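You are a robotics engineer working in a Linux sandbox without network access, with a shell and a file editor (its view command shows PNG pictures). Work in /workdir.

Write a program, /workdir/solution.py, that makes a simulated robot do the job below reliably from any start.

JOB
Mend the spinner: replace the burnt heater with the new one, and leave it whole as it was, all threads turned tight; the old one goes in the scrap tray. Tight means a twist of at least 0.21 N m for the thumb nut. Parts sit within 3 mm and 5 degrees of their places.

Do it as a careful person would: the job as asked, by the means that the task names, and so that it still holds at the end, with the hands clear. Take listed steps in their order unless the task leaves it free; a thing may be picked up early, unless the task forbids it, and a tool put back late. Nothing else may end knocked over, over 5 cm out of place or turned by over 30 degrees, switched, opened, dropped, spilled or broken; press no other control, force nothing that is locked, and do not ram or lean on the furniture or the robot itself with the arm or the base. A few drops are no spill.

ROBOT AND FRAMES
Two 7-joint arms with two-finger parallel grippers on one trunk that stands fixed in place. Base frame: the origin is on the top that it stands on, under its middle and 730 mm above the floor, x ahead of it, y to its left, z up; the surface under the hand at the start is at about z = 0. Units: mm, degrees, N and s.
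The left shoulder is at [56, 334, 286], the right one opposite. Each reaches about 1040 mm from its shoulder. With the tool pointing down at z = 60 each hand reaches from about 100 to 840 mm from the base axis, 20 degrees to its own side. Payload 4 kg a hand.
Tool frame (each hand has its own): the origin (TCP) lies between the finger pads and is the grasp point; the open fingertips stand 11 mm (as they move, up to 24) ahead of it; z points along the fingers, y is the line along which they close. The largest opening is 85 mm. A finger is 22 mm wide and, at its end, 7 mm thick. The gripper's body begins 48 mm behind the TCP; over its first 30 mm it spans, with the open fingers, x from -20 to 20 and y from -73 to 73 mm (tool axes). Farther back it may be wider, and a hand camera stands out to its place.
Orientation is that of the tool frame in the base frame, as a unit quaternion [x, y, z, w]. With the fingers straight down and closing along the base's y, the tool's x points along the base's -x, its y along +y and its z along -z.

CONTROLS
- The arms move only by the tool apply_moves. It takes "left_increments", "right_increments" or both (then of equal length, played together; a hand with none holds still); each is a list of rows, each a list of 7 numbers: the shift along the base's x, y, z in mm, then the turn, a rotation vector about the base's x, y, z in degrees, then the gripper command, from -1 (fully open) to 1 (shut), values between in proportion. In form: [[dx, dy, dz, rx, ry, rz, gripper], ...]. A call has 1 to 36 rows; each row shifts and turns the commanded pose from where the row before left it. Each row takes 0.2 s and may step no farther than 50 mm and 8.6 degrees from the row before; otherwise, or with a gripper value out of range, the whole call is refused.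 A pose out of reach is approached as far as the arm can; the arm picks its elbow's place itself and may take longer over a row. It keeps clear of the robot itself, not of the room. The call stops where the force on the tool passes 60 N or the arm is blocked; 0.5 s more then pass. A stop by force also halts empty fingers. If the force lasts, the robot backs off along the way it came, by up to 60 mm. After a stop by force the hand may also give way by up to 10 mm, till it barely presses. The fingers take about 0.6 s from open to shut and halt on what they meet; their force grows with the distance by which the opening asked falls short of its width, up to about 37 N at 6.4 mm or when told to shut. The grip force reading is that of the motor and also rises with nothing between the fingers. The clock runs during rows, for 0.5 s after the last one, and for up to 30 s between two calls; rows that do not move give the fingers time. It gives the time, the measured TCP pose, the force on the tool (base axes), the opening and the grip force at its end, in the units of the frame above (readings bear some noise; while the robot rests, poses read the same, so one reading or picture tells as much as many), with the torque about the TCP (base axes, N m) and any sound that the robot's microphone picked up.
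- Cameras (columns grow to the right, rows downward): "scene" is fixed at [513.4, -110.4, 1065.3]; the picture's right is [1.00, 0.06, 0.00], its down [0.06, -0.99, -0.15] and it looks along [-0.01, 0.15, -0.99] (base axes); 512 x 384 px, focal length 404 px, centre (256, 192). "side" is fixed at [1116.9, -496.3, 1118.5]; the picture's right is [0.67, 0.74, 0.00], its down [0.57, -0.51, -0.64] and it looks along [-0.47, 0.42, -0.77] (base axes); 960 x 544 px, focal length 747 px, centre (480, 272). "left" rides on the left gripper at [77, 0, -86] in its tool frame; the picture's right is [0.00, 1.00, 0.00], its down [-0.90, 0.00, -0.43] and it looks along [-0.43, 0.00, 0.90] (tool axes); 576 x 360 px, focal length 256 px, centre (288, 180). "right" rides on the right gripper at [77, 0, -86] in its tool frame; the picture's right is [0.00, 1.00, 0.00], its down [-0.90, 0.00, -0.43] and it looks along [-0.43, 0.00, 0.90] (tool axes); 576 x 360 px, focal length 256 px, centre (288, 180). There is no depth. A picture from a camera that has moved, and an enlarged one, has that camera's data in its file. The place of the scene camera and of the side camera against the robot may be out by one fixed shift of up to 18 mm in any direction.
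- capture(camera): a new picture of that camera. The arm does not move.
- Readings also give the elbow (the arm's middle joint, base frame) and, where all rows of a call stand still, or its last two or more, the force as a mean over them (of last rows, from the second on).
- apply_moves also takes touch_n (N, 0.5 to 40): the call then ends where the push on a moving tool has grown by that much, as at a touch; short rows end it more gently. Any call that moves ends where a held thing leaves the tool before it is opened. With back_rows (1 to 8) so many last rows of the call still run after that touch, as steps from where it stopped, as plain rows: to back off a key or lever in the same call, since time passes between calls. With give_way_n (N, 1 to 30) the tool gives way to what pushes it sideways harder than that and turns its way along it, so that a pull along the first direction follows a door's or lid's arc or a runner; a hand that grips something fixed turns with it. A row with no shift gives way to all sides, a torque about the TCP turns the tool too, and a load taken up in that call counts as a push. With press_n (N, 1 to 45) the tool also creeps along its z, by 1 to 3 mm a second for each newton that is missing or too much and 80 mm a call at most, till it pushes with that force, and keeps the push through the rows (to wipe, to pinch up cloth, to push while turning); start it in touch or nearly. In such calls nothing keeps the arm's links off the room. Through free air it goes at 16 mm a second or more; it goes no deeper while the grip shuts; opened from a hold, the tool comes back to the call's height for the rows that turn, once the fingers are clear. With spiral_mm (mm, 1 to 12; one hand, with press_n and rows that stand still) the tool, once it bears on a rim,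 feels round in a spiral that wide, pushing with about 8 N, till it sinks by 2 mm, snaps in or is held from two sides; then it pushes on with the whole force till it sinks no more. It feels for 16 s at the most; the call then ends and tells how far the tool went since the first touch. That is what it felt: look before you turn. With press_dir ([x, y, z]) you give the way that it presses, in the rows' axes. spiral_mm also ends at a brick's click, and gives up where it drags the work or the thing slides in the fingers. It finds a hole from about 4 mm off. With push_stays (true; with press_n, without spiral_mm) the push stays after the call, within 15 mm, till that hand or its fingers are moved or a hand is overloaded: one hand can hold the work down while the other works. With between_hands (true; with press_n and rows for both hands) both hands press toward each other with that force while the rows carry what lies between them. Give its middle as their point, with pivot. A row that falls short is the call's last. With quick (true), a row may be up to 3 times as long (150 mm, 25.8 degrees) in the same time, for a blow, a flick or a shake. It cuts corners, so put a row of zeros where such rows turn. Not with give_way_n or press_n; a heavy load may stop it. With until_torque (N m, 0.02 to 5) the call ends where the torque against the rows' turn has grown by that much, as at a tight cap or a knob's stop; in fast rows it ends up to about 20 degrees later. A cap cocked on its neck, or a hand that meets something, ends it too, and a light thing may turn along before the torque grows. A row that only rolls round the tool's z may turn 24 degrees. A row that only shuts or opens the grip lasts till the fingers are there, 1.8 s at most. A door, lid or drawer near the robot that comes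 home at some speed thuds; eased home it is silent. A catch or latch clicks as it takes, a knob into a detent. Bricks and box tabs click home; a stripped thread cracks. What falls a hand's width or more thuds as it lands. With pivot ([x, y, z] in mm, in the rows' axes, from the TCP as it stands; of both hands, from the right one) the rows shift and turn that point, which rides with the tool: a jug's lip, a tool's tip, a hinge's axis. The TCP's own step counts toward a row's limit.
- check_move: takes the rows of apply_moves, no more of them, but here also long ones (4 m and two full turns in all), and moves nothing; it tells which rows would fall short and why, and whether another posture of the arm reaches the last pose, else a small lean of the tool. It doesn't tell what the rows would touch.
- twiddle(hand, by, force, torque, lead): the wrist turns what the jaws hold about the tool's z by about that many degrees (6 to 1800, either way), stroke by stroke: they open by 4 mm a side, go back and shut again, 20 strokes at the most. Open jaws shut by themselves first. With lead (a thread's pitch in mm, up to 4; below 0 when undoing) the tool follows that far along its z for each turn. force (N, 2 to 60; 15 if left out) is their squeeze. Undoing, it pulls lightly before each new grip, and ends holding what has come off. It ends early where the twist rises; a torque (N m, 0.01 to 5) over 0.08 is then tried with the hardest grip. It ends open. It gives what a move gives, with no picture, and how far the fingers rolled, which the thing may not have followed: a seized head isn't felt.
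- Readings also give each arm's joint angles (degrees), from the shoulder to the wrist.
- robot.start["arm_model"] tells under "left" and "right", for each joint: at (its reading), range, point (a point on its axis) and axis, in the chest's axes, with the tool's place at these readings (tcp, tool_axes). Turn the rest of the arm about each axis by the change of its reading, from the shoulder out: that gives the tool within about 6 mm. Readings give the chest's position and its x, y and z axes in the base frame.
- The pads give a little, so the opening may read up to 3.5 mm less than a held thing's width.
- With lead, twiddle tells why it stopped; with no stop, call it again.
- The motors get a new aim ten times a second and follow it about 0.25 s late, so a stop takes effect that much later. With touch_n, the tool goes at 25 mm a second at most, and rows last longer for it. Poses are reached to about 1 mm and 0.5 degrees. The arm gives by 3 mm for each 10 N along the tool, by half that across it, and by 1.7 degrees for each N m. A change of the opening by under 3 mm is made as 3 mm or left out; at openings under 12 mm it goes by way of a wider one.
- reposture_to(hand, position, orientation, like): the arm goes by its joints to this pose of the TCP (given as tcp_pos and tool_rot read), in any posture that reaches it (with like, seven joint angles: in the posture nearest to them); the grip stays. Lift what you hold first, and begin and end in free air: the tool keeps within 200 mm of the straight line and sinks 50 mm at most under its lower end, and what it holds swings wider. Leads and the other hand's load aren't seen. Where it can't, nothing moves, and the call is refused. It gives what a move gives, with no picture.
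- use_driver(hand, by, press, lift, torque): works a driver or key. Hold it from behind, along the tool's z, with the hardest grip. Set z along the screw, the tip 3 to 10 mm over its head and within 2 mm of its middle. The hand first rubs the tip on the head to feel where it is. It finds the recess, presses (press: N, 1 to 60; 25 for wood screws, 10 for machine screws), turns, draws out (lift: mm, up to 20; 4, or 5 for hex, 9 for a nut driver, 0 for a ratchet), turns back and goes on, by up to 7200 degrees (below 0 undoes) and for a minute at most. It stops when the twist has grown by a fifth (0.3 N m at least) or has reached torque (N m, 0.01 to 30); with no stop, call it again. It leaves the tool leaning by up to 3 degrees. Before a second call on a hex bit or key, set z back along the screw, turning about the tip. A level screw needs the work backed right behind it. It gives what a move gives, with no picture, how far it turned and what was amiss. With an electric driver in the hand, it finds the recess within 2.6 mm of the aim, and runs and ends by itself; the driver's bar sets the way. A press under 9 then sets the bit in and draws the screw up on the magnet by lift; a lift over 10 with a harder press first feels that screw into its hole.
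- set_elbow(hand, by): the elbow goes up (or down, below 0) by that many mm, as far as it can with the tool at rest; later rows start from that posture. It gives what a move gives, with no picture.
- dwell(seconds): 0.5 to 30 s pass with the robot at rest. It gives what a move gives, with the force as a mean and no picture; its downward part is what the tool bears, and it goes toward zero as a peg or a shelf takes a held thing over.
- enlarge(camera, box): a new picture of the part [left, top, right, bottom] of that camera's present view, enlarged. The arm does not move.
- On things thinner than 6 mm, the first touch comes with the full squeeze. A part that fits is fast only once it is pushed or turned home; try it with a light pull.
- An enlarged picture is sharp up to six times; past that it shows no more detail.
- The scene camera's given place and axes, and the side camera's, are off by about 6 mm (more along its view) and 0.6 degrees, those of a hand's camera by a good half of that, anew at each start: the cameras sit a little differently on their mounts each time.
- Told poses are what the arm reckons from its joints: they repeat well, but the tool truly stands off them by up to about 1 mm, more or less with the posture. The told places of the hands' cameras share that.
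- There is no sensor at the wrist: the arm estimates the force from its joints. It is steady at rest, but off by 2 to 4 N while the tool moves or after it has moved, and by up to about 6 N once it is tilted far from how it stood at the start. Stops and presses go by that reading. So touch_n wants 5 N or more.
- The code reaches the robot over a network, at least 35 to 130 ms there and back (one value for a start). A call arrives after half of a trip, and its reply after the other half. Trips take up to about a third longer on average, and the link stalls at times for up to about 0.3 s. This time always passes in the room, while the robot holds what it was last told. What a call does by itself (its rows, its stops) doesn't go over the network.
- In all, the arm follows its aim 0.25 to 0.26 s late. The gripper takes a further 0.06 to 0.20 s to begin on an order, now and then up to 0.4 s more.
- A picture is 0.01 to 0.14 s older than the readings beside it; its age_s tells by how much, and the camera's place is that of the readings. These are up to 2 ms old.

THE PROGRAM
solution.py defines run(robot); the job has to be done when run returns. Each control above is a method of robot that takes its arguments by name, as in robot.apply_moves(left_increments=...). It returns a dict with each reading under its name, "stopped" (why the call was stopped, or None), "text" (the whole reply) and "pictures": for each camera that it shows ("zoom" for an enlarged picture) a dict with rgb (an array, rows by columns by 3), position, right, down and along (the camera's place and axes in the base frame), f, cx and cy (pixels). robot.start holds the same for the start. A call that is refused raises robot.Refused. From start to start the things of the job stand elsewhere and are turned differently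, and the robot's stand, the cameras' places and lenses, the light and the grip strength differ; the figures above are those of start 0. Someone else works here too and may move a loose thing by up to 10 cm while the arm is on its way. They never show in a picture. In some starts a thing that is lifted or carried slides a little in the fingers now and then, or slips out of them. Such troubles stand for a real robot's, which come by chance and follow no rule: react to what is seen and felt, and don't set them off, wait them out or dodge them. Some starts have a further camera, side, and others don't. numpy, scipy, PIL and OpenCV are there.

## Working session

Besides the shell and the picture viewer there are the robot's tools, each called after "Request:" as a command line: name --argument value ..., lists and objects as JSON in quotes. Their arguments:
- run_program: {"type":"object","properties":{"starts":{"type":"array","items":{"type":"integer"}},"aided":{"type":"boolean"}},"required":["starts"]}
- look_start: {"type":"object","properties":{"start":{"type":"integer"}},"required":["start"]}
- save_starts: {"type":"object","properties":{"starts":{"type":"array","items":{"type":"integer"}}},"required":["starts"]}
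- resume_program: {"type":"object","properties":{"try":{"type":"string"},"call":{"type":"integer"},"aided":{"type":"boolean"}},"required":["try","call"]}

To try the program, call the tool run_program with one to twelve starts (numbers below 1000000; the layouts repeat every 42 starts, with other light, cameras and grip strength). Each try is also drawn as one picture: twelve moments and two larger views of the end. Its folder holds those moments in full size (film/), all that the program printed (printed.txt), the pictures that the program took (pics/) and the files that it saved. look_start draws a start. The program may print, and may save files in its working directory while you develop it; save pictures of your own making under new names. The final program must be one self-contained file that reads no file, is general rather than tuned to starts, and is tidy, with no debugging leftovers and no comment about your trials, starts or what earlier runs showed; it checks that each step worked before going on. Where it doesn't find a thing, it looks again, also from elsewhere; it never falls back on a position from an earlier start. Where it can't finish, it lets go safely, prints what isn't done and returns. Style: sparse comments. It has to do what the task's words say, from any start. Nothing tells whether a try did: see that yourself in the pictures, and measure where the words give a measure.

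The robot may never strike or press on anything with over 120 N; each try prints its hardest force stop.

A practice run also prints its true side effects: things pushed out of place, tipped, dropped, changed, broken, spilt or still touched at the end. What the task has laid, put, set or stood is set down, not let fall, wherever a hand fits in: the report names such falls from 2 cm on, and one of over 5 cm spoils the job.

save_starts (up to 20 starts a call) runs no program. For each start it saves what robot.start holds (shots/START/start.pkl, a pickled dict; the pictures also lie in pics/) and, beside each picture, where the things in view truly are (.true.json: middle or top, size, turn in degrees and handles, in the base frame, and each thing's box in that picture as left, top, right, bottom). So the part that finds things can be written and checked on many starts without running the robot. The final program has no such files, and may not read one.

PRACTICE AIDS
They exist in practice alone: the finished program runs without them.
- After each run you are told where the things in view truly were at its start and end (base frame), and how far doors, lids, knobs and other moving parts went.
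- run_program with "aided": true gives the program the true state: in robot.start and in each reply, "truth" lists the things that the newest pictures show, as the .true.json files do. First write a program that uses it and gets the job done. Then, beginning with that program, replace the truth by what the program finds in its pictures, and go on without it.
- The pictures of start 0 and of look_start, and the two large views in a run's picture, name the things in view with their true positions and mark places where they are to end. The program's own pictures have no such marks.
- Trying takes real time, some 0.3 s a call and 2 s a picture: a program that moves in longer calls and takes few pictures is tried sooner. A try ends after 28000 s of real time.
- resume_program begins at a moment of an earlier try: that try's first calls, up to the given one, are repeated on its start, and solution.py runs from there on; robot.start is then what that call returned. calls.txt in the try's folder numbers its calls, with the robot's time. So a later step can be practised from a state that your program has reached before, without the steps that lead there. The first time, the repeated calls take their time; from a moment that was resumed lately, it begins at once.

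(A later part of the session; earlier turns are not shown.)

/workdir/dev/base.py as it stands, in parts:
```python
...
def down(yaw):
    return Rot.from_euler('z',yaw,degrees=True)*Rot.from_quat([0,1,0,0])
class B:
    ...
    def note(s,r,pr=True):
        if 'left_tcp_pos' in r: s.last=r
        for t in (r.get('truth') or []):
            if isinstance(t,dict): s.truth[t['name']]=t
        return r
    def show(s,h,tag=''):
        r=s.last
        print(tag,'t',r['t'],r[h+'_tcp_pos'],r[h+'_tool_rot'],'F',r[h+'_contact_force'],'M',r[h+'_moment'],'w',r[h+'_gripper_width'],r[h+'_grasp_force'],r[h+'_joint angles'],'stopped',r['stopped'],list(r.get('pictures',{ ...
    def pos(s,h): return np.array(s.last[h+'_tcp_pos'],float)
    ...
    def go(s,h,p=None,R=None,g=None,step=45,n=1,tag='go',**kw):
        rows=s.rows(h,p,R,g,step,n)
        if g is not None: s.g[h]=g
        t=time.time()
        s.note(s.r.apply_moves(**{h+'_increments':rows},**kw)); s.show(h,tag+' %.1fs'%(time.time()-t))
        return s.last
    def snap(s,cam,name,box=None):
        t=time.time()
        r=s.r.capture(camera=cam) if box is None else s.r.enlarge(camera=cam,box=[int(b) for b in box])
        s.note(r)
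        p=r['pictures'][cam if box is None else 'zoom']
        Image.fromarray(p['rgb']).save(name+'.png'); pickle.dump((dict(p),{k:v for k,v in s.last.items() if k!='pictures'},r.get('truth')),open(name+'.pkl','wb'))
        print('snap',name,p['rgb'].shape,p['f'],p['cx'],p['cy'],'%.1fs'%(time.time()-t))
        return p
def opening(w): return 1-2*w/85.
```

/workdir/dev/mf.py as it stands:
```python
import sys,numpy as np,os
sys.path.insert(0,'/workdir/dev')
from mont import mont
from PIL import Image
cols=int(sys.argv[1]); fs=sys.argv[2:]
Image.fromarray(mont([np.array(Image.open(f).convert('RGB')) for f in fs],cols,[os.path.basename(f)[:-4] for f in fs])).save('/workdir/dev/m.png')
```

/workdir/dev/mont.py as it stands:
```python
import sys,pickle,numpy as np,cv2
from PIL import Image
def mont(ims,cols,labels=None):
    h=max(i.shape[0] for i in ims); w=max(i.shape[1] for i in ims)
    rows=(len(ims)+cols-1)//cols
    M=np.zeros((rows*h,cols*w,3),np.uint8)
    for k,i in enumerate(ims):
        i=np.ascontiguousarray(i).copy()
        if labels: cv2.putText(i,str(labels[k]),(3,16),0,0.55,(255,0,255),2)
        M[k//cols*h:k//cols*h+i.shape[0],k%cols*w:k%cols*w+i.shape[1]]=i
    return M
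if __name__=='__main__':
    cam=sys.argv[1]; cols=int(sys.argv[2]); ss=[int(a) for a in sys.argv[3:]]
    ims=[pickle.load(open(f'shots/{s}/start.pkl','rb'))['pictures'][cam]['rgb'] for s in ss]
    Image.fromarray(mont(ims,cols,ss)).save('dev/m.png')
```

View /workdir/dev/m.png

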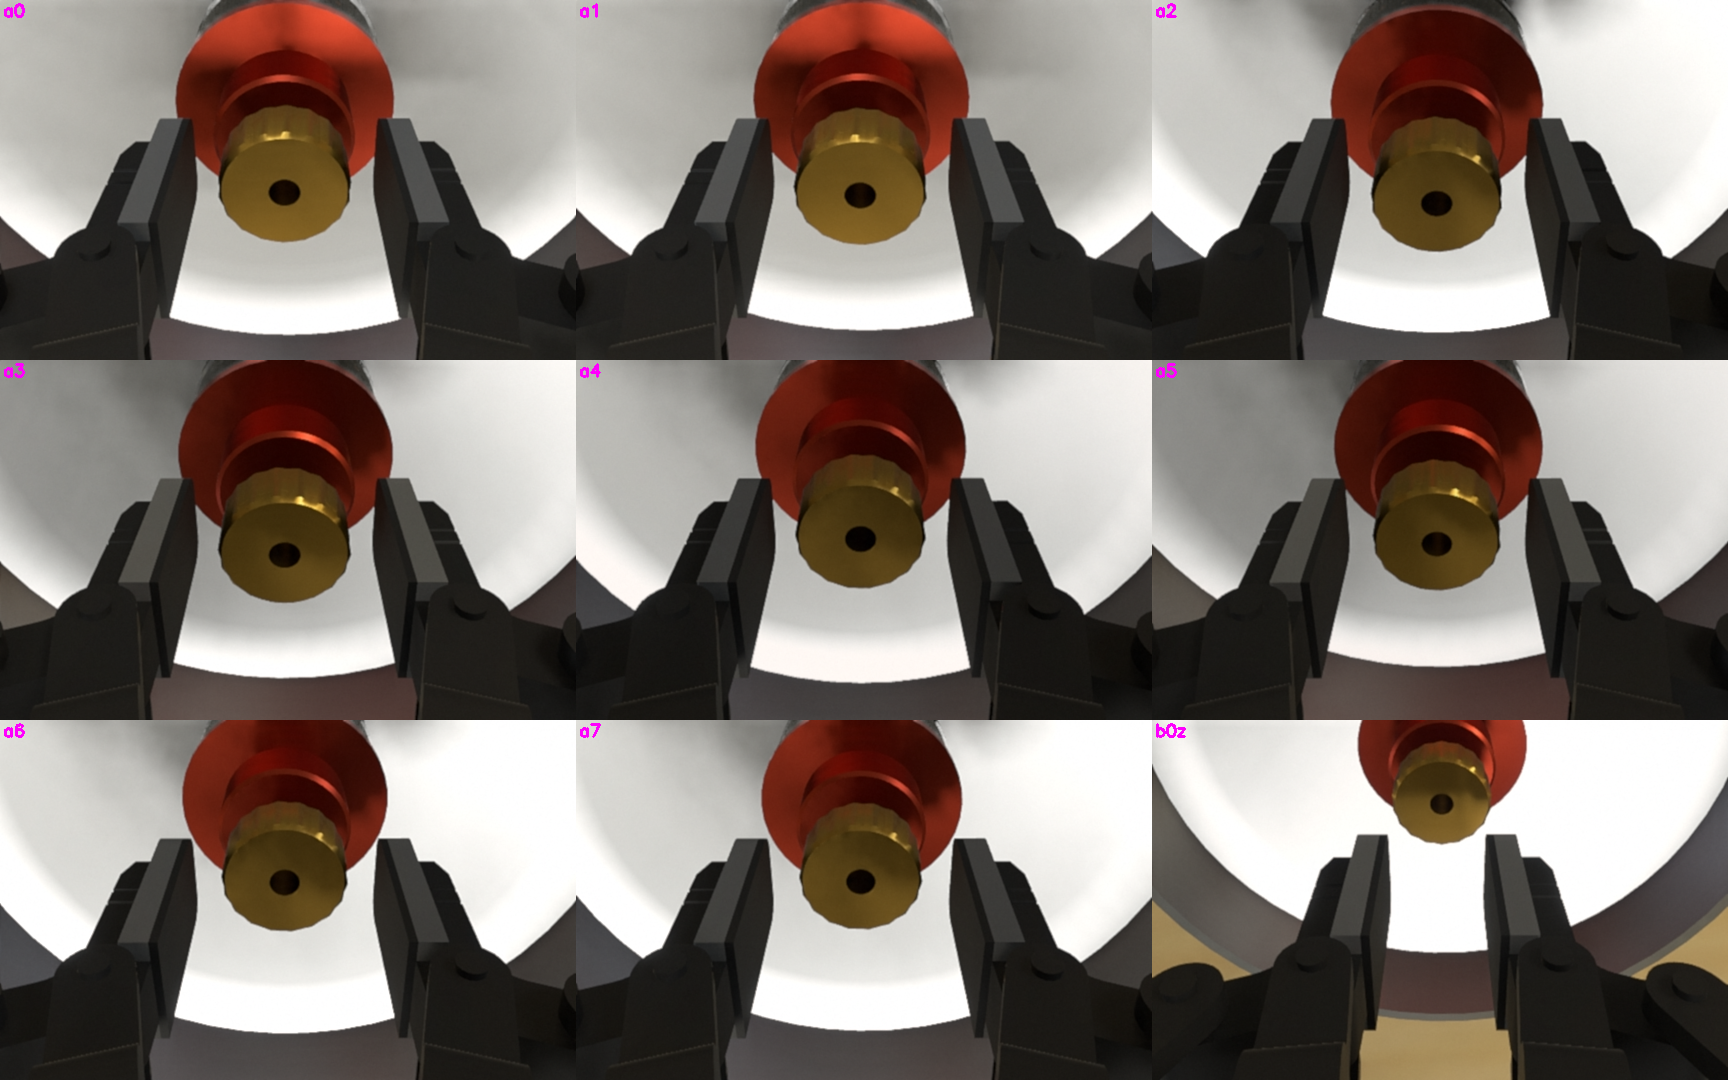

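```bash
cd /workdir && cat runs/006_start0/calls.txt | head -20; cat dev/base.py > solution.py; cat >> solution.py <<'E'
def short(r,h): 
    return [l for l in r['text'].split('\n') if not l.startswith(('left','chest','right_joint','right_elbow'))]
def run(robot):
    b=B(robot)
    h='right'
    def nut(tag):
        b.snap(h,tag,[160,150,416,310]); t=b.truth.get('thumb nut'); print('   NUT',t['foot_top_z'],t['yaw'],t['tilt'], b.truth.get('hire floss maker',{}).get('yaw'))
    b.g[h]=opening(42)
    b.go(h,[465,-24,134],down(-120))
    b.go(h,[465,-24,134],down(-120))
    for k in range(2):
        b.go(h,g=1,n=1)
        for i in range(6):
            r=b.note(robot.apply_moves(right_increments=[[0,0,25/360,0,0,25*0.8,1]]*2+[[0,0,0,0,0,0,1]]*2)); b.show(h); print(short(r,h)[-6:]); nut('n%d%d'%(k,i))
        if k==0:
            b.go(h,g=opening(42),n=1)
            b.go(h,[465,-24,134.7],down(0))
            b.go(h,[465,-24,134.7],down(-120))
    for i in range(5):
        r=b.go(h,b.pos(h)+[0,0,2],n=3); nut('p%d'%i); print(short(r,h)[-6:])
E
```

```text
1 1.8 s apply_moves
2 1.8 s capture
3 2.0 s enlarge
4 3.1 s apply_moves
5 3.1 s capture
6 3.3 s enlarge
7 4.8 s apply_moves
8 4.8 s capture
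9 5.0 s enlarge
10 50.0 s twiddle
11 119.1 s twiddle
12 119.1 s enlarge
13 189.8 s twiddle
14 189.8 s enlarge
15 254.1 s twiddle
16 254.1 s enlarge
17 323.6 s twiddle
18 323.6 s enlarge
19 392.9 s twiddle
20 392.9 s enlarge
```

Request:
resume_program --try "runs/006_start0" --call 13 --aided true

```text
start 0: the program ran to its end; ended at 232 s after 41 calls; force stops 0; side effects: maker nut is still touched; picture: runs/007_start0/film.png
truly, at the start (base frame, mm): hire floss maker middle [465.0, -24.0, 58.0], turned 31.0 degrees; new heater middle [146.0, 101.0, 17.0], turned -12.0 degrees; spinner lid middle [465.0, -24.0, 92.0], turned 31.0 degrees; thumb nut middle [465.0, -24.0, 114.0], turned 31.0 degrees; burnt heater middle [465.0, -24.0, 71.0], turned 31.0 degrees; scrap tray top [789.0, 78.0, 4.0], turned 11.0 degrees; favour jar lid middle [400.0, 315.0, 81.0], turned -180.0 degrees; favour jar middle [400.0, 315.0, 43.0], turned -180.0 degrees; floss maker leaflet middle [672.0, 292.0, 133.0], turned 6.0 degrees; kraft party bag middle [240.0, 315.0, 59.0]
truly, at the end (base frame, mm): hire floss maker middle [465.0, -24.0, 58.0], turned 31.0 degrees; new heater middle [146.0, 101.0, 17.0], turned -12.0 degrees; spinner lid middle [465.0, -24.0, 92.0], turned 31.0 degrees; thumb nut middle [465.0, -26.0, 131.0], turned 100.0 degrees; burnt heater middle [465.0, -24.0, 71.0], turned 31.0 degrees; scrap tray top [789.0, 78.0, 4.0], turned 11.0 degrees; favour jar lid middle [400.0, 315.0, 81.0], turned -180.0 degrees; favour jar middle [400.0, 315.0, 43.0], turned -180.0 degrees; floss maker leaflet middle [672.0, 292.0, 133.0], turned 6.0 degrees; kraft party bag middle [240.0, 315.0, 59.0]; scrap tray middle [789.0, 78.0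, 11.0], turned 11.0 degrees; spares tray middle [147.0, 104.0, 11.0], turned -12.0 degrees
7, -2.5] M [-0.12, 0.04, 0.02] w 27.2 36.2 [6.0, 89.3, -117.4, 86.8, 90.6, 117.2, 175.7] stopped None []
snap p0 (360, 576, 3) 575.8 288.0 67.5 0.6s
   NUT [113.0, 130.0] 101.0 0 31.0
['right_tool_rot: [-0.698, 0.716, 0.003, -0.001]', 'right_contact_force: [1.4, 6.7, -2.5]', 'right_moment: [-0.12, 0.04, 0.02]', 'right_gripper_width: 27.2', 'right_grasp_force: 36.2', "right joints allow a turn about the tool's z of: [350.0, 0.0]"]
go 2.3s t 227.5 [465.1, -24.3, 138.6] [-0.698, 0.716, 0.003, -0.001] F [1.6, 8.2, -3.4] M [-0.19, -0.14, 0.01] w 27.2 37.6 [5.9, 89.2, -117.4, 86.7, 90.5, 117.2, 175.7] stopped None []
snap p1 (360, 576, 3) 575.8 288.0 67.5 0.6s
   NUT [114.0, 131.0] 101.0 0 31.0
['right_tool_rot: [-0.698, 0.716, 0.003, -0.001]', 'right_contact_force: [1.6, 8.2, -3.4]', 'right_moment: [-0.19, -0.14, 0.01]', 'right_gripper_width: 27.2', 'right_grasp_force: 37.6', "right joints allow a turn about the tool's z of: [350.0, 0.0]"]
go 1.9s t 228.8 [465.0, -25.6, 142.0] [-0.696, 0.718, 0.001, -0.003] F [0.0, 2.5, -1.9] M [-0.27, -0.16, -0.03] w 27.2 36.6 [6.0, 88.7, -117.4, 86.5, 90.0, 117.5, 175.5] stopped None []
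snap p2 (360, 576, 3) 575.8 288.0 67.5 0.6s
   NUT [118.0, 135.0] 100.0 0 31.0
['right_tool_rot: [-0.696, 0.718, 0.001, -0.003]', 'right_contact_force: [0.0, 2.5, -1.9]', 'right_moment: [-0.27, -0.16, -0.03]', 'right_gripper_width: 27.2', 'right_grasp_force: 36.6', "right joints allow a turn about the tool's z of: [350.0, 0.0]"]
go 1.4s t 230.1 [465.2, -25.7, 144.7] [-0.696, 0.718, 0.001, -0.003] F [-0.5, 0.6, -0.8] M [-0.1, -0.25, -0.02] w 27.2 37.0 [6.0, 88.4, -117.5, 86.3, 89.8, 117.6, 175.4] stopped None []
snap p3 (360, 576, 3) 575.8 288.0 67.5 0.6s
   NUT [120.0, 137.0] 100.0 0 31.0
['right_tool_rot: [-0.696, 0.718, 0.001, -0.003]', 'right_contact_force: [-0.5, 0.6, -0.8]', 'right_moment: [-0.1, -0.25, -0.02]', 'right_gripper_width: 27.2', 'right_grasp_force: 37.0', "right joints allow a turn about the tool's z of: [350.0, 0.0]"]
go 1.4s t 231.5 [464.9, -25.7, 146.5] [-0.696, 0.718, 0.001, -0.003] F [0.3, 1.0, -1.1] M [-0.15, -0.09, -0.08] w 27.2 37.1 [6.0, 88.2, -117.5, 86.2, 89.6, 117.6, 175.4] stopped None []
snap p4 (360, 576, 3) 575.8 288.0 67.5 0.7s
   NUT [122.0, 139.0] 100.0 0 31.0
['right_tool_rot: [-0.696, 0.718, 0.001, -0.003]', 'right_contact_force: [0.3, 1.0, -1.1]', 'right_moment: [-0.15, -0.09, -0.08]', 'right_gripper_width: 27.2', 'right_grasp_force: 37.1', "right joints allow a turn about the tool's z of: [350.0, 0.0]"]
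```

```bash
cd /workdir/runs/007_start0; grep -v -e '^snap' -e "^\['right_tool" printed.txt | cut -c1-260; grep "^\['" printed.txt | head -3;  python3 ../../dev/mf.py 3 n00.png n15.png p0.png p2.png p4.png film/11*
```

```text
go 2.1s t 193.3 [464.7, -23.4, 133.7] [0.867, 0.499, 0.002, 0.002] F [0.1, 1.9, 1.0] M [-0.43, -0.1, 0.0] w 41.2 0.0 [29.6, 37.3, -12.3, 88.5, 9.3, 55.0, 15.0] stopped None []
go 0.7s t 194.1 [464.6, -24.5, 134.7] [0.867, 0.499, -0.001, 0.0] F [-0.4, 2.9, 2.0] M [-0.43, -0.1, 0.1] w 41.2 0.1 [29.2, 37.4, -12.5, 88.0, 9.1, 55.7, 15.5] stopped None []
go 1.6s t 195.2 [464.8, -24.5, 134.8] [0.866, 0.499, -0.001, 0.0] F [-0.1, 3.1, 2.1] M [-0.44, -0.18, 0.05] w 27.2 36.1 [29.2, 37.4, -12.5, 88.0, 9.1, 55.7, 15.5] stopped None []
 t 196.7 [465.4, -24.7, 134.7] [0.642, 0.767, -0.002, 0.001] F [-0.3, 4.0, -1.1] M [-0.5, -0.2, -0.08] w 27.2 37.5 [13.1, 43.8, -41.8, 87.1, 31.8, 61.6, 37.7] stopped None []
['right_contact_force: [-0.3, 4.0, -1.1]', 'right_mean force: [0.27, 3.68, -0.41]', 'right_moment: [-0.5, -0.2, -0.08]', 'right_gripper_width: 27.2', 'right_grasp_force: 37.5', "right joints allow a turn about the tool's z of: [280.0, -160.0]"]
   NUT [110.0, 127.0] 83.0 0 31.0
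 t 198.3 [465.7, -24.4, 134.8] [0.343, 0.939, -0.001, 0.001] F [-0.1, 2.6, -0.1] M [-0.24, -0.22, 0.07] w 27.2 37.2 [3.2, 55.7, -67.8, 86.8, 53.0, 73.9, 62.2] stopped None []
['right_contact_force: [-0.1, 2.6, -0.1]', 'right_mean force: [0.16, 2.26, 0.01]', 'right_moment: [-0.24, -0.22, 0.07]', 'right_gripper_width: 27.2', 'right_grasp_force: 37.2', "right joints allow a turn about the tool's z of: [320.0, -120.0]"]
   NUT [110.0, 127.0] 123.0 0 31.0
 t 200.0 [466.0, -24.0, 135.2] [0.001, 1.0, 0.0, 0.003] F [2.8, 3.4, -0.4] M [-0.32, -0.05, -0.07] w 27.2 37.0 [0.7, 65.4, -83.0, 87.1, 65.4, 84.9, 94.8] stopped None []
['right_contact_force: [2.8, 3.4, -0.4]', 'right_mean force: [2.7, 3.19, -0.4]', 'right_moment: [-0.32, -0.05, -0.07]', 'right_gripper_width: 27.2', 'right_grasp_force: 37.0', "right joints allow a turn about the tool's z of: [360.0, -80.0]"]
   NUT [110.0, 127.0] 163.0 0 31.0
 t 201.8 [465.8, -23.5, 135.3] [-0.344, 0.939, 0.0, 0.003] F [5.1, 4.7, -0.3] M [-0.11, 0.21, 0.02] w 27.2 37.0 [0.5, 69.8, -89.3, 87.1, 70.2, 90.2, 132.6] stopped None []
['right_contact_force: [5.1, 4.7, -0.3]', 'right_mean force: [4.66, 4.52, -0.3]', 'right_moment: [-0.11, 0.21, 0.02]', 'right_gripper_width: 27.2', 'right_grasp_force: 37.0', "right joints allow a turn about the tool's z of: [360.0, -40.0]"]
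   NUT [111.0, 128.0] -157.0 0 31.0
 t 203.7 [465.3, -23.1, 135.2] [-0.645, 0.764, 0.001, 0.003] F [-1.1, 4.7, -0.9] M [-0.26, -0.44, -0.02] w 27.2 36.8 [0.8, 74.4, -95.5, 87.1, 74.7, 95.8, 170.9] stopped None []
['right_contact_force: [-1.1, 4.7, -0.9]', 'right_mean force: [-0.74, 4.58, -0.85]', 'right_moment: [-0.26, -0.44, -0.02]', 'right_gripper_width: 27.2', 'right_grasp_force: 36.8', "right joints allow a turn about the tool's z of: [360.0, 0.0]"]
   NUT [111.0, 128.0] -116.0 0 31.0
 t 205.7 [465.2, -23.1, 135.2] [-0.699, 0.715, 0.001, 0.002] F [1.1, 5.1, 0.0] M [-0.22, 0.0, 0.02] w 27.2 36.6 [6.1, 89.6, -117.5, 87.2, 91.2, 117.2, 175.6] stopped None []
['right_contact_force: [1.1, 5.1, 0.0]', 'right_moment: [-0.22, 0.0, 0.02]', 'right_gripper_width: 27.2', 'right_grasp_force: 36.6', 'right hand out of reach, approached as far as the arm can: row 1 (row 1: joint 6, 7 at its end (1 is at the shoulder); short b
   NUT [111.0, 128.0] -108.0 0 31.0
go 1.4s t 206.8 [465.1, -24.2, 135.1] [-0.699, 0.715, 0.001, 0.002] F [0.9, 1.2, 0.8] M [-0.33, 0.01, 0.05] w 41.9 0.1 [5.9, 89.6, -117.5, 87.4, 91.1, 117.2, 175.6] stopped None []
go 2.0s t 209.8 [465.1, -24.4, 134.9] [0.003, 1.0, -0.002, -0.001] F [-0.3, 1.4, 1.2] M [-0.19, -0.06, -0.06] w 41.9 0.1 [0.9, 73.9, -94.7, 86.7, 74.1, 95.7, 90.5] stopped None []
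go 2.5s t 213.3 [464.8, -24.2, 135.1] [0.867, 0.499, -0.001, 0.001] F [-0.5, 1.8, 0.4] M [-0.28, -0.15, -0.07] w 41.9 0.0 [1.0, 63.4, -80.0, 86.8, 62.6, 82.7, -23.8] stopped None []
go 1.6s t 214.5 [464.9, -24.2, 135.1] [0.866, 0.5, -0.001, 0.0] F [0.6, 1.6, 0.5] M [-0.28, -0.11, -0.02] w 27.2 36.6 [1.0, 63.4, -80.0, 86.8, 62.6, 82.6, -23.5] stopped None []
 t 216.1 [465.2, -24.2, 135.2] [0.642, 0.767, 0.0, 0.001] F [-0.1, 3.1, 0.0] M [-0.39, -0.26, -0.12] w 27.2 37.0 [0.5, 68.3, -87.1, 86.8, 68.2, 88.6, 13.5] stopped None []
['right_contact_force: [-0.1, 3.1, 0.0]', 'right_mean force: [-0.12, 3.19, -0.07]', 'right_moment: [-0.39, -0.26, -0.12]', 'right_gripper_width: 27.2', 'right_grasp_force: 37.0', "right joints allow a turn about the tool's z of: [290.0, -160.0]"]
   NUT [111.0, 128.0] -68.0 0 31.0
 t 217.9 [465.5, -24.1, 135.3] [0.34, 0.941, 0.0, 0.001] F [0.6, 2.7, 1.4] M [-0.38, 0.06, 0.05] w 27.2 36.7 [0.7, 72.9, -93.4, 86.8, 73.1, 94.2, 51.6] stopped None []
['right_contact_force: [0.6, 2.7, 1.4]', 'right_mean force: [0.68, 2.79, 1.12]', 'right_moment: [-0.38, 0.06, 0.05]', 'right_gripper_width: 27.2', 'right_grasp_force: 36.7', "right joints allow a turn about the tool's z of: [330.0, -120.0]"]
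   NUT [111.0, 128.0] -28.0 0 31.0
 t 219.8 [465.6, -23.8, 135.5] [-0.003, 1.0, 0.0, 0.001] F [1.3, 3.8, -0.3] M [-0.25, -0.37, 0.0] w 27.2 36.8 [1.3, 76.6, -98.6, 86.9, 77.1, 99.0, 90.1] stopped None []
['right_contact_force: [1.3, 3.8, -0.3]', 'right_mean force: [1.52, 4.02, -0.4]', 'right_moment: [-0.25, -0.37, 0.0]', 'right_gripper_width: 27.2', 'right_grasp_force: 36.8', "right joints allow a turn about the tool's z of: [360.0, -80.0]"]
   NUT [111.0, 128.0] 12.0 0 31.0
 t 221.7 [465.2, -23.9, 135.5] [-0.344, 0.939, 0.002, 0.001] F [0.8, 1.1, 0.4] M [0.08, -0.07, -0.03] w 27.2 36.3 [2.0, 80.0, -103.3, 87.1, 80.5, 103.4, 128.8] stopped None []
['right_contact_force: [0.8, 1.1, 0.4]', 'right_mean force: [1.16, 1.46, 0.46]', 'right_moment: [0.08, -0.07, -0.03]', 'right_gripper_width: 27.2', 'right_grasp_force: 36.3', "right joints allow a turn about the tool's z of: [360.0, -40.0]"]
   NUT [111.0, 128.0] 52.0 0 31.0
 t 223.5 [465.3, -23.9, 136.4] [-0.643, 0.766, 0.002, 0.0] F [0.1, 2.4, 0.3] M [0.13, -0.12, -0.03] w 27.2 37.2 [2.9, 82.8, -107.3, 86.9, 83.2, 107.3, 168.2] stopped None []
['right_contact_force: [0.1, 2.4, 0.3]', 'right_mean force: [0.29, 2.63, 0.29]', 'right_moment: [0.13, -0.12, -0.03]', 'right_gripper_width: 27.2', 'right_grasp_force: 37.2', "right joints allow a turn about the tool's z of: [360.0, 0.0]"]
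   NUT [112.0, 129.0] 92.0 0 31.0
 t 224.8 [465.3, -23.9, 136.4] [-0.698, 0.716, 0.003, -0.001] F [2.1, 7.3, -1.1] M [-0.17, 0.09, -0.04] w 27.2 37.3 [6.0, 89.4, -117.4, 86.8, 90.7, 117.2, 175.7] stopped None []
['right_contact_force: [2.1, 7.3, -1.1]', 'right_moment: [-0.17, 0.09, -0.04]', 'right_gripper_width: 27.2', 'right_grasp_force: 37.3', 'right hand out of reach, approached as far as the arm can: row 1 (row 1: joint 6, 7 at its end (1 is at the shoulder); shor
   NUT [112.0, 129.0] 101.0 0 31.0
go 2.2s t 226.1 [465.1, -24.0, 137.7] [-0.698, 0.716, 0.003, -0.001] F [1.4, 6.7, -2.5] M [-0.12, 0.04, 0.02] w 27.2 36.2 [6.0, 89.3, -117.4, 86.8, 90.6, 117.2, 175.7] stopped None []
   NUT [113.0, 130.0] 101.0 0 31.0
go 2.3s t 227.5 [465.1, -24.3, 138.6] [-0.698, 0.716, 0.003, -0.001] F [1.6, 8.2, -3.4] M [-0.19, -0.14, 0.01] w 27.2 37.6 [5.9, 89.2, -117.4, 86.7, 90.5, 117.2, 175.7] stopped None []
   NUT [114.0, 131.0] 101.0 0 31.0
go 1.9s t 228.8 [465.0, -25.6, 142.0] [-0.696, 0.718, 0.001, -0.003] F [0.0, 2.5, -1.9] M [-0.27, -0.16, -0.03] w 27.2 36.6 [6.0, 88.7, -117.4, 86.5, 90.0, 117.5, 175.5] stopped None []
   NUT [118.0, 135.0] 100.0 0 31.0
go 1.4s t 230.1 [465.2, -25.7, 144.7] [-0.696, 0.718, 0.001, -0.003] F [-0.5, 0.6, -0.8] M [-0.1, -0.25, -0.02] w 27.2 37.0 [6.0, 88.4, -117.5, 86.3, 89.8, 117.6, 175.4] stopped None []
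   NUT [120.0, 137.0] 100.0 0 31.0
go 1.4s t 231.5 [464.9, -25.7, 146.5] [-0.696, 0.718, 0.001, -0.003] F [0.3, 1.0, -1.1] M [-0.15, -0.09, -0.08] w 27.2 37.1 [6.0, 88.2, -117.5, 86.2, 89.6, 117.6, 175.4] stopped None []
   NUT [122.0, 139.0] 100.0 0 31.0
['right_contact_force: [-0.3, 4.0, -1.1]', 'right_mean force: [0.27, 3.68, -0.41]', 'right_moment: [-0.5, -0.2, -0.08]', 'right_gripper_width: 27.2', 'right_grasp_force: 37.5', "right joints allow a turn about the tool's z of: [280.0, -160.0]"]
['right_contact_force: [-0.1, 2.6, -0.1]', 'right_mean force: [0.16, 2.26, 0.01]', 'right_moment: [-0.24, -0.22, 0.07]', 'right_gripper_width: 27.2', 'right_grasp_force: 37.2', "right joints allow a turn about the tool's z of: [320.0, -120.0]"]
['right_contact_force: [2.8, 3.4, -0.4]', 'right_mean force: [2.7, 3.19, -0.4]', 'right_moment: [-0.32, -0.05, -0.07]', 'right_gripper_width: 27.2', 'right_grasp_force: 37.0', "right joints allow a turn about the tool's z of: [360.0, -80.0]"]
```

View /workdir/dev/m.png

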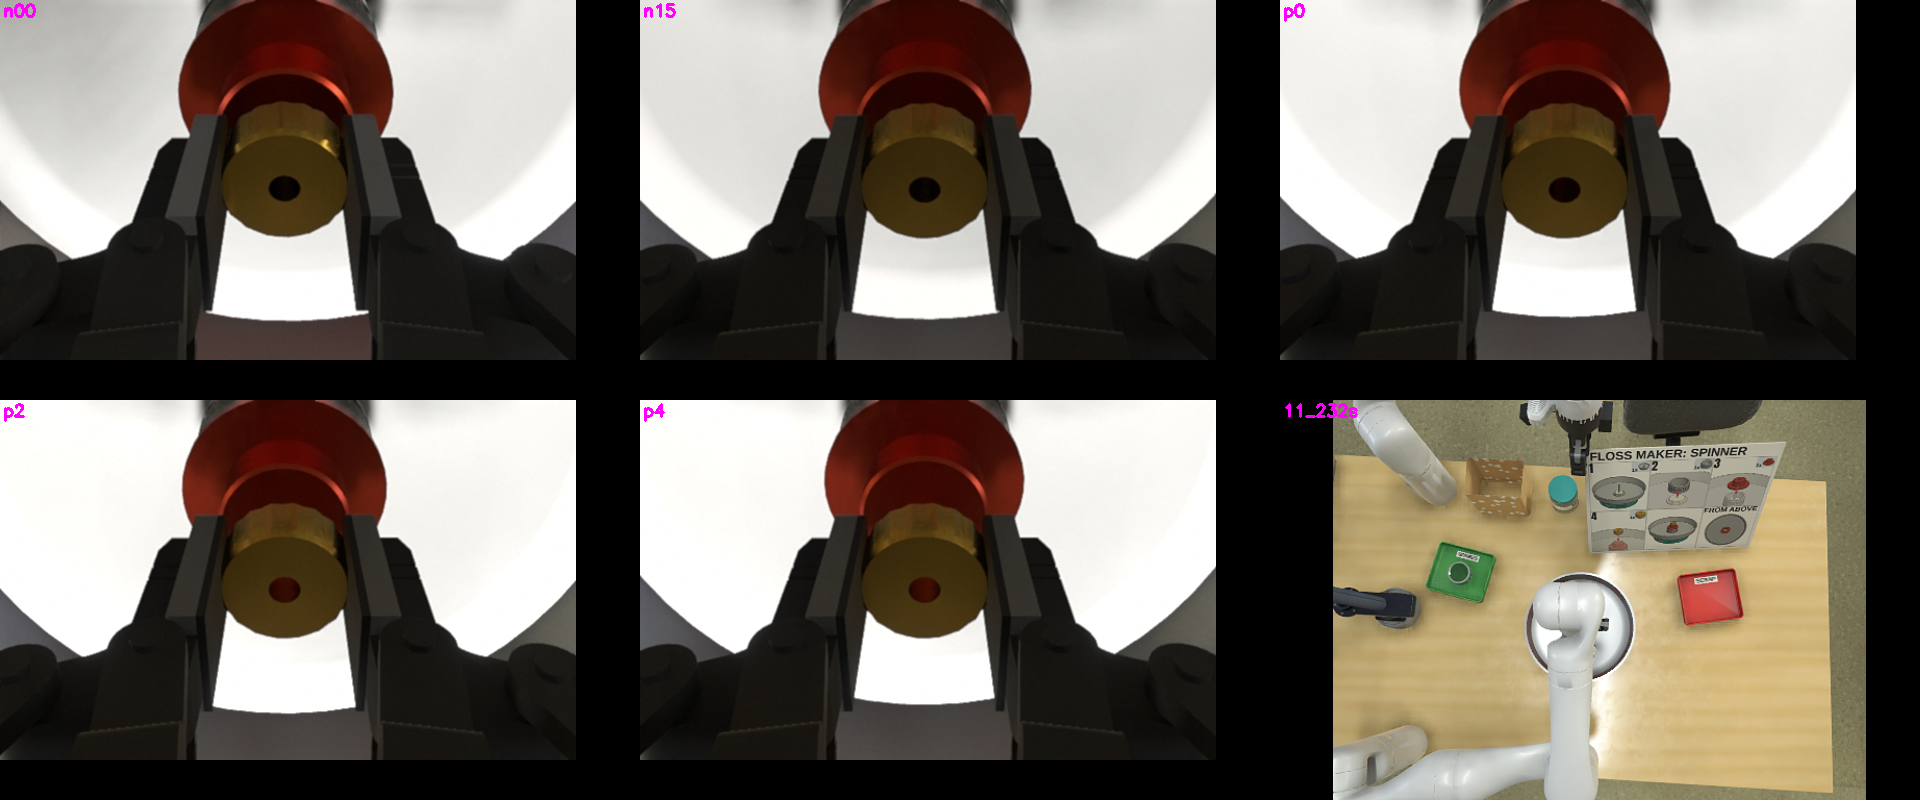

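```bash
cd /workdir && cat dev/base.py > solution.py; cat >> solution.py <<'E'
def short(r,h): 
    return [l for l in r['text'].split('\n') if not l.startswith(('left','chest','right_joint','right_elbow'))]
def run(robot):
    b=B(robot)
    h='right'
    def st(tag,box=[160,150,416,310]):
        b.snap(h,tag,box); b.snap(h,tag+'f')
        for n in ('thumb nut','spinner lid','burnt heater'):
            t=b.truth.get(n,{}); print('    ',n,t.get('centre'),t.get('foot_top_z'),t.get('yaw'),t.get('tilt'))
    b.g[h]=1
    b.go(h,[465,-24,175])
    b.go(h,[465,-24,175],down(0))
    r=b.note(robot.set_elbow(hand=h,by=250)); print(short(r,h)); b.show(h)
    st('a')
    b.go(h,[465,-240,175],down(0))
    b.go(h,[465,-240,35],down(0))
    r=b.go(h,[465,-240,15],down(0),touch_n=6); print(short(r,h))
    st('b')
    b.go(h,g=opening(50))
    b.go(h,[465,-240,175],down(0))
    b.go(h,[465,-24,175],down(0))
    st('c',[240,150,336,210])
    b.go(h,[465,-24,114],down(0))
    st('d')
    b.go(h,g=1)
    b.go(h,[465,-24,190],down(0),step=10)
    st('e')
    b.go(h,[560,-220,190],down(0))
    b.go(h,[560,-220,45],down(0))
    r=b.go(h,[560,-220,25],down(0),touch_n=6); print(short(r,h))
    b.go(h,g=-1)
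    b.go(h,[560,-220,100],down(0))
    st('f',[208,130,368,230])
    b.go(h,[560,-220,175],down(0))
    b.go(h,[465,-24,175],down(0))
    st('g',[208,110,368,210])
    b.go(h,[465,-24,85],down(0))
    st('h')
    b.go(h,g=1)
    b.go(h,[465,-24,190],down(0),step=10)
    st('i')
    b.go(h,[370,-220,190],down(0))
    b.go(h,[370,-220,40],down(0))
    r=b.go(h,[370,-220,15],down(0),touch_n=6); print(short(r,h))
    b.go(h,g=-1)
    b.go(h,[370,-220,100],down(0))
    st('j',[208,130,368,230])
    b.go(h,[370,-220,175],down(0))
    b.go(h,[465,-24,175],down(0))
    st('k',[208,110,368,210])
    b.go(h,[400,-24,175],down(0))
    st('l',[208,190,368,290])
    b.go(h,[146,101,175],down(0))
    b.go(h,[146,101,100],down(0))
    st('m',[208,130,368,230])
E
```

```text
(no output)
```

Request:
resume_program --try "runs/007_start0" --call 54 --aided true

```text
start 0: the program ran to its end; ended at 289 s after 58 calls; force stops 0; side effects: none; picture: runs/008_start0/film.png
truly, at the start (base frame, mm): hire floss maker middle [465.0, -24.0, 58.0], turned 31.0 degrees; new heater middle [146.0, 101.0, 17.0], turned -12.0 degrees; spinner lid middle [465.0, -24.0, 92.0], turned 31.0 degrees; thumb nut middle [465.0, -24.0, 114.0], turned 31.0 degrees; burnt heater middle [465.0, -24.0, 71.0], turned 31.0 degrees; scrap tray top [789.0, 78.0, 4.0], turned 11.0 degrees; favour jar lid middle [400.0, 315.0, 81.0], turned -180.0 degrees; favour jar middle [400.0, 315.0, 43.0], turned -180.0 degrees; floss maker leaflet middle [672.0, 292.0, 133.0], turned 6.0 degrees; kraft party bag middle [240.0, 315.0, 59.0]
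truly, at the end (base frame, mm): hire floss maker middle [465.0, -24.0, 58.0], turned 31.0 degrees; new heater middle [146.0, 101.0, 17.0], turned -12.0 degrees; spinner lid middle [561.0, -221.0, 13.0], turned 31.0 degrees; thumb nut middle [465.0, -240.0, 9.0], turned 12.0 degrees; burnt heater middle [371.0, -220.0, 13.0], turned 32.0 degrees; scrap tray top [789.0, 78.0, 4.0], turned 11.0 degrees; spares tray middle [147.0, 104.0, 11.0], turned -12.0 degrees; kraft party bag middle [240.0, 315.0, 59.0]; favour jar lid middle [400.0, 315.0, 81.0], turned -180.0 degrees; favour jar middle [400.0, 315.0, 43.0], turned -180.0 degrees; floss maker leaflet middle [672.0, 292.0, 133.0], turned 6.0 degrees
 turn about the tool's z of: [360.0, -90.0]", "stopped in row 1 (right hand): the force on the tool changed by as much as was asked; the commanded pose now lies on the row's line, as far along as the tool got"]
go 1.0s t 279.7 [370.1, -219.4, 26.6] [0.0, 1.0, 0.001, 0.001] F [-1.5, 0.6, 1.0] M [-0.01, -0.37, 0.11] w 85.1 0.1 [13.1, 34.2, -8.4, 128.5, 15.0, 18.0, 145.6] stopped None []
go 0.7s t 280.8 [370.0, -220.1, 100.3] [0.001, 1.0, 0.001, 0.002] F [-0.9, 1.7, -0.6] M [-0.27, -0.27, -0.02] w 85.1 0.1 [7.1, 23.3, -15.6, 124.9, 11.2, 32.8, 149.0] stopped None []
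snap j (360, 576, 3) 921.4 288.0 180.0 0.9s
snap jf (360, 576, 3) 255.9 288.0 180.0 0.8s
     thumb nut [465.0, -240.0, 9.0] [0.0, 17.0] 12.0 0
     spinner lid [561.0, -221.0, 13.0] [0.0, 26.0] 31.0 0
     burnt heater [371.0, -220.0, 13.0] [0.0, 26.0] 32.0 0
go 0.8s t 282.2 [370.3, -220.1, 175.4] [0.0, 1.0, -0.002, 0.0] F [-0.9, 2.7, 2.0] M [-0.49, -0.2, 0.0] w 85.1 0.0 [3.3, 14.4, -19.5, 118.4, 6.6, 48.2, 153.4] stopped None []
go 1.1s t 283.7 [465.0, -23.8, 174.6] [0.0, 1.0, -0.003, -0.003] F [0.5, 0.5, 1.4] M [-0.05, -0.15, -0.03] w 85.1 0.1 [26.2, 35.4, -18.0, 84.3, 11.8, 62.7, 133.4] stopped None []
snap k (360, 576, 3) 921.4 288.0 252.0 0.7s
snap kf (360, 576, 3) 255.9 288.0 180.0 0.9s
     thumb nut [465.0, -240.0, 9.0] [0.0, 17.0] 12.0 0
     spinner lid [561.0, -221.0, 13.0] [0.0, 26.0] 31.0 0
     burnt heater [371.0, -220.0, 13.0] [0.0, 26.0] 32.0 0
go 0.8s t 285.1 [399.5, -24.5, 175.0] [0.0, 1.0, 0.004, 0.001] F [0.4, 2.4, -0.9] M [-0.43, 0.02, 0.01] w 85.1 0.1 [29.6, 28.8, -17.9, 95.9, 10.0, 56.5, 129.1] stopped None []
snap l (360, 576, 3) 921.4 288.0 -36.0 0.7s
snap lf (360, 576, 3) 255.9 288.0 180.0 0.8s
     thumb nut [465.0, -240.0, 9.0] [0.0, 17.0] 12.0 0
     spinner lid [561.0, -221.0, 13.0] [0.0, 26.0] 31.0 0
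     burnt heater [371.0, -220.0, 13.0] [0.0, 26.0] 32.0 0
go 1.4s t 287.4 [145.8, 100.7, 175.1] [0.0, 1.0, -0.003, 0.003] F [-0.3, 1.4, 0.4] M [-0.1, -0.16, 0.04] w 85.1 0.0 [64.2, 27.7, -21.1, 98.5, 12.0, 56.4, 90.2] stopped None []
go 0.7s t 288.4 [146.6, 101.6, 99.6] [-0.001, 1.0, 0.001, -0.003] F [-1.5, 2.5, -0.3] M [-0.36, -0.27, 0.02] w 85.1 0.1 [64.9, 34.5, -19.6, 104.1, 15.3, 44.0, 87.7] stopped None []
snap m (360, 576, 3) 921.4 288.0 180.0 0.7s
snap mf (360, 576, 3) 255.9 288.0 180.0 0.7s
     thumb nut [465.0, -240.0, 9.0] [0.0, 17.0] 12.0 0
     spinner lid [561.0, -221.0, 13.0] [0.0, 26.0] 31.0 0
     burnt heater [371.0, -220.0, 13.0] [0.0, 26.0] 32.0 0
```

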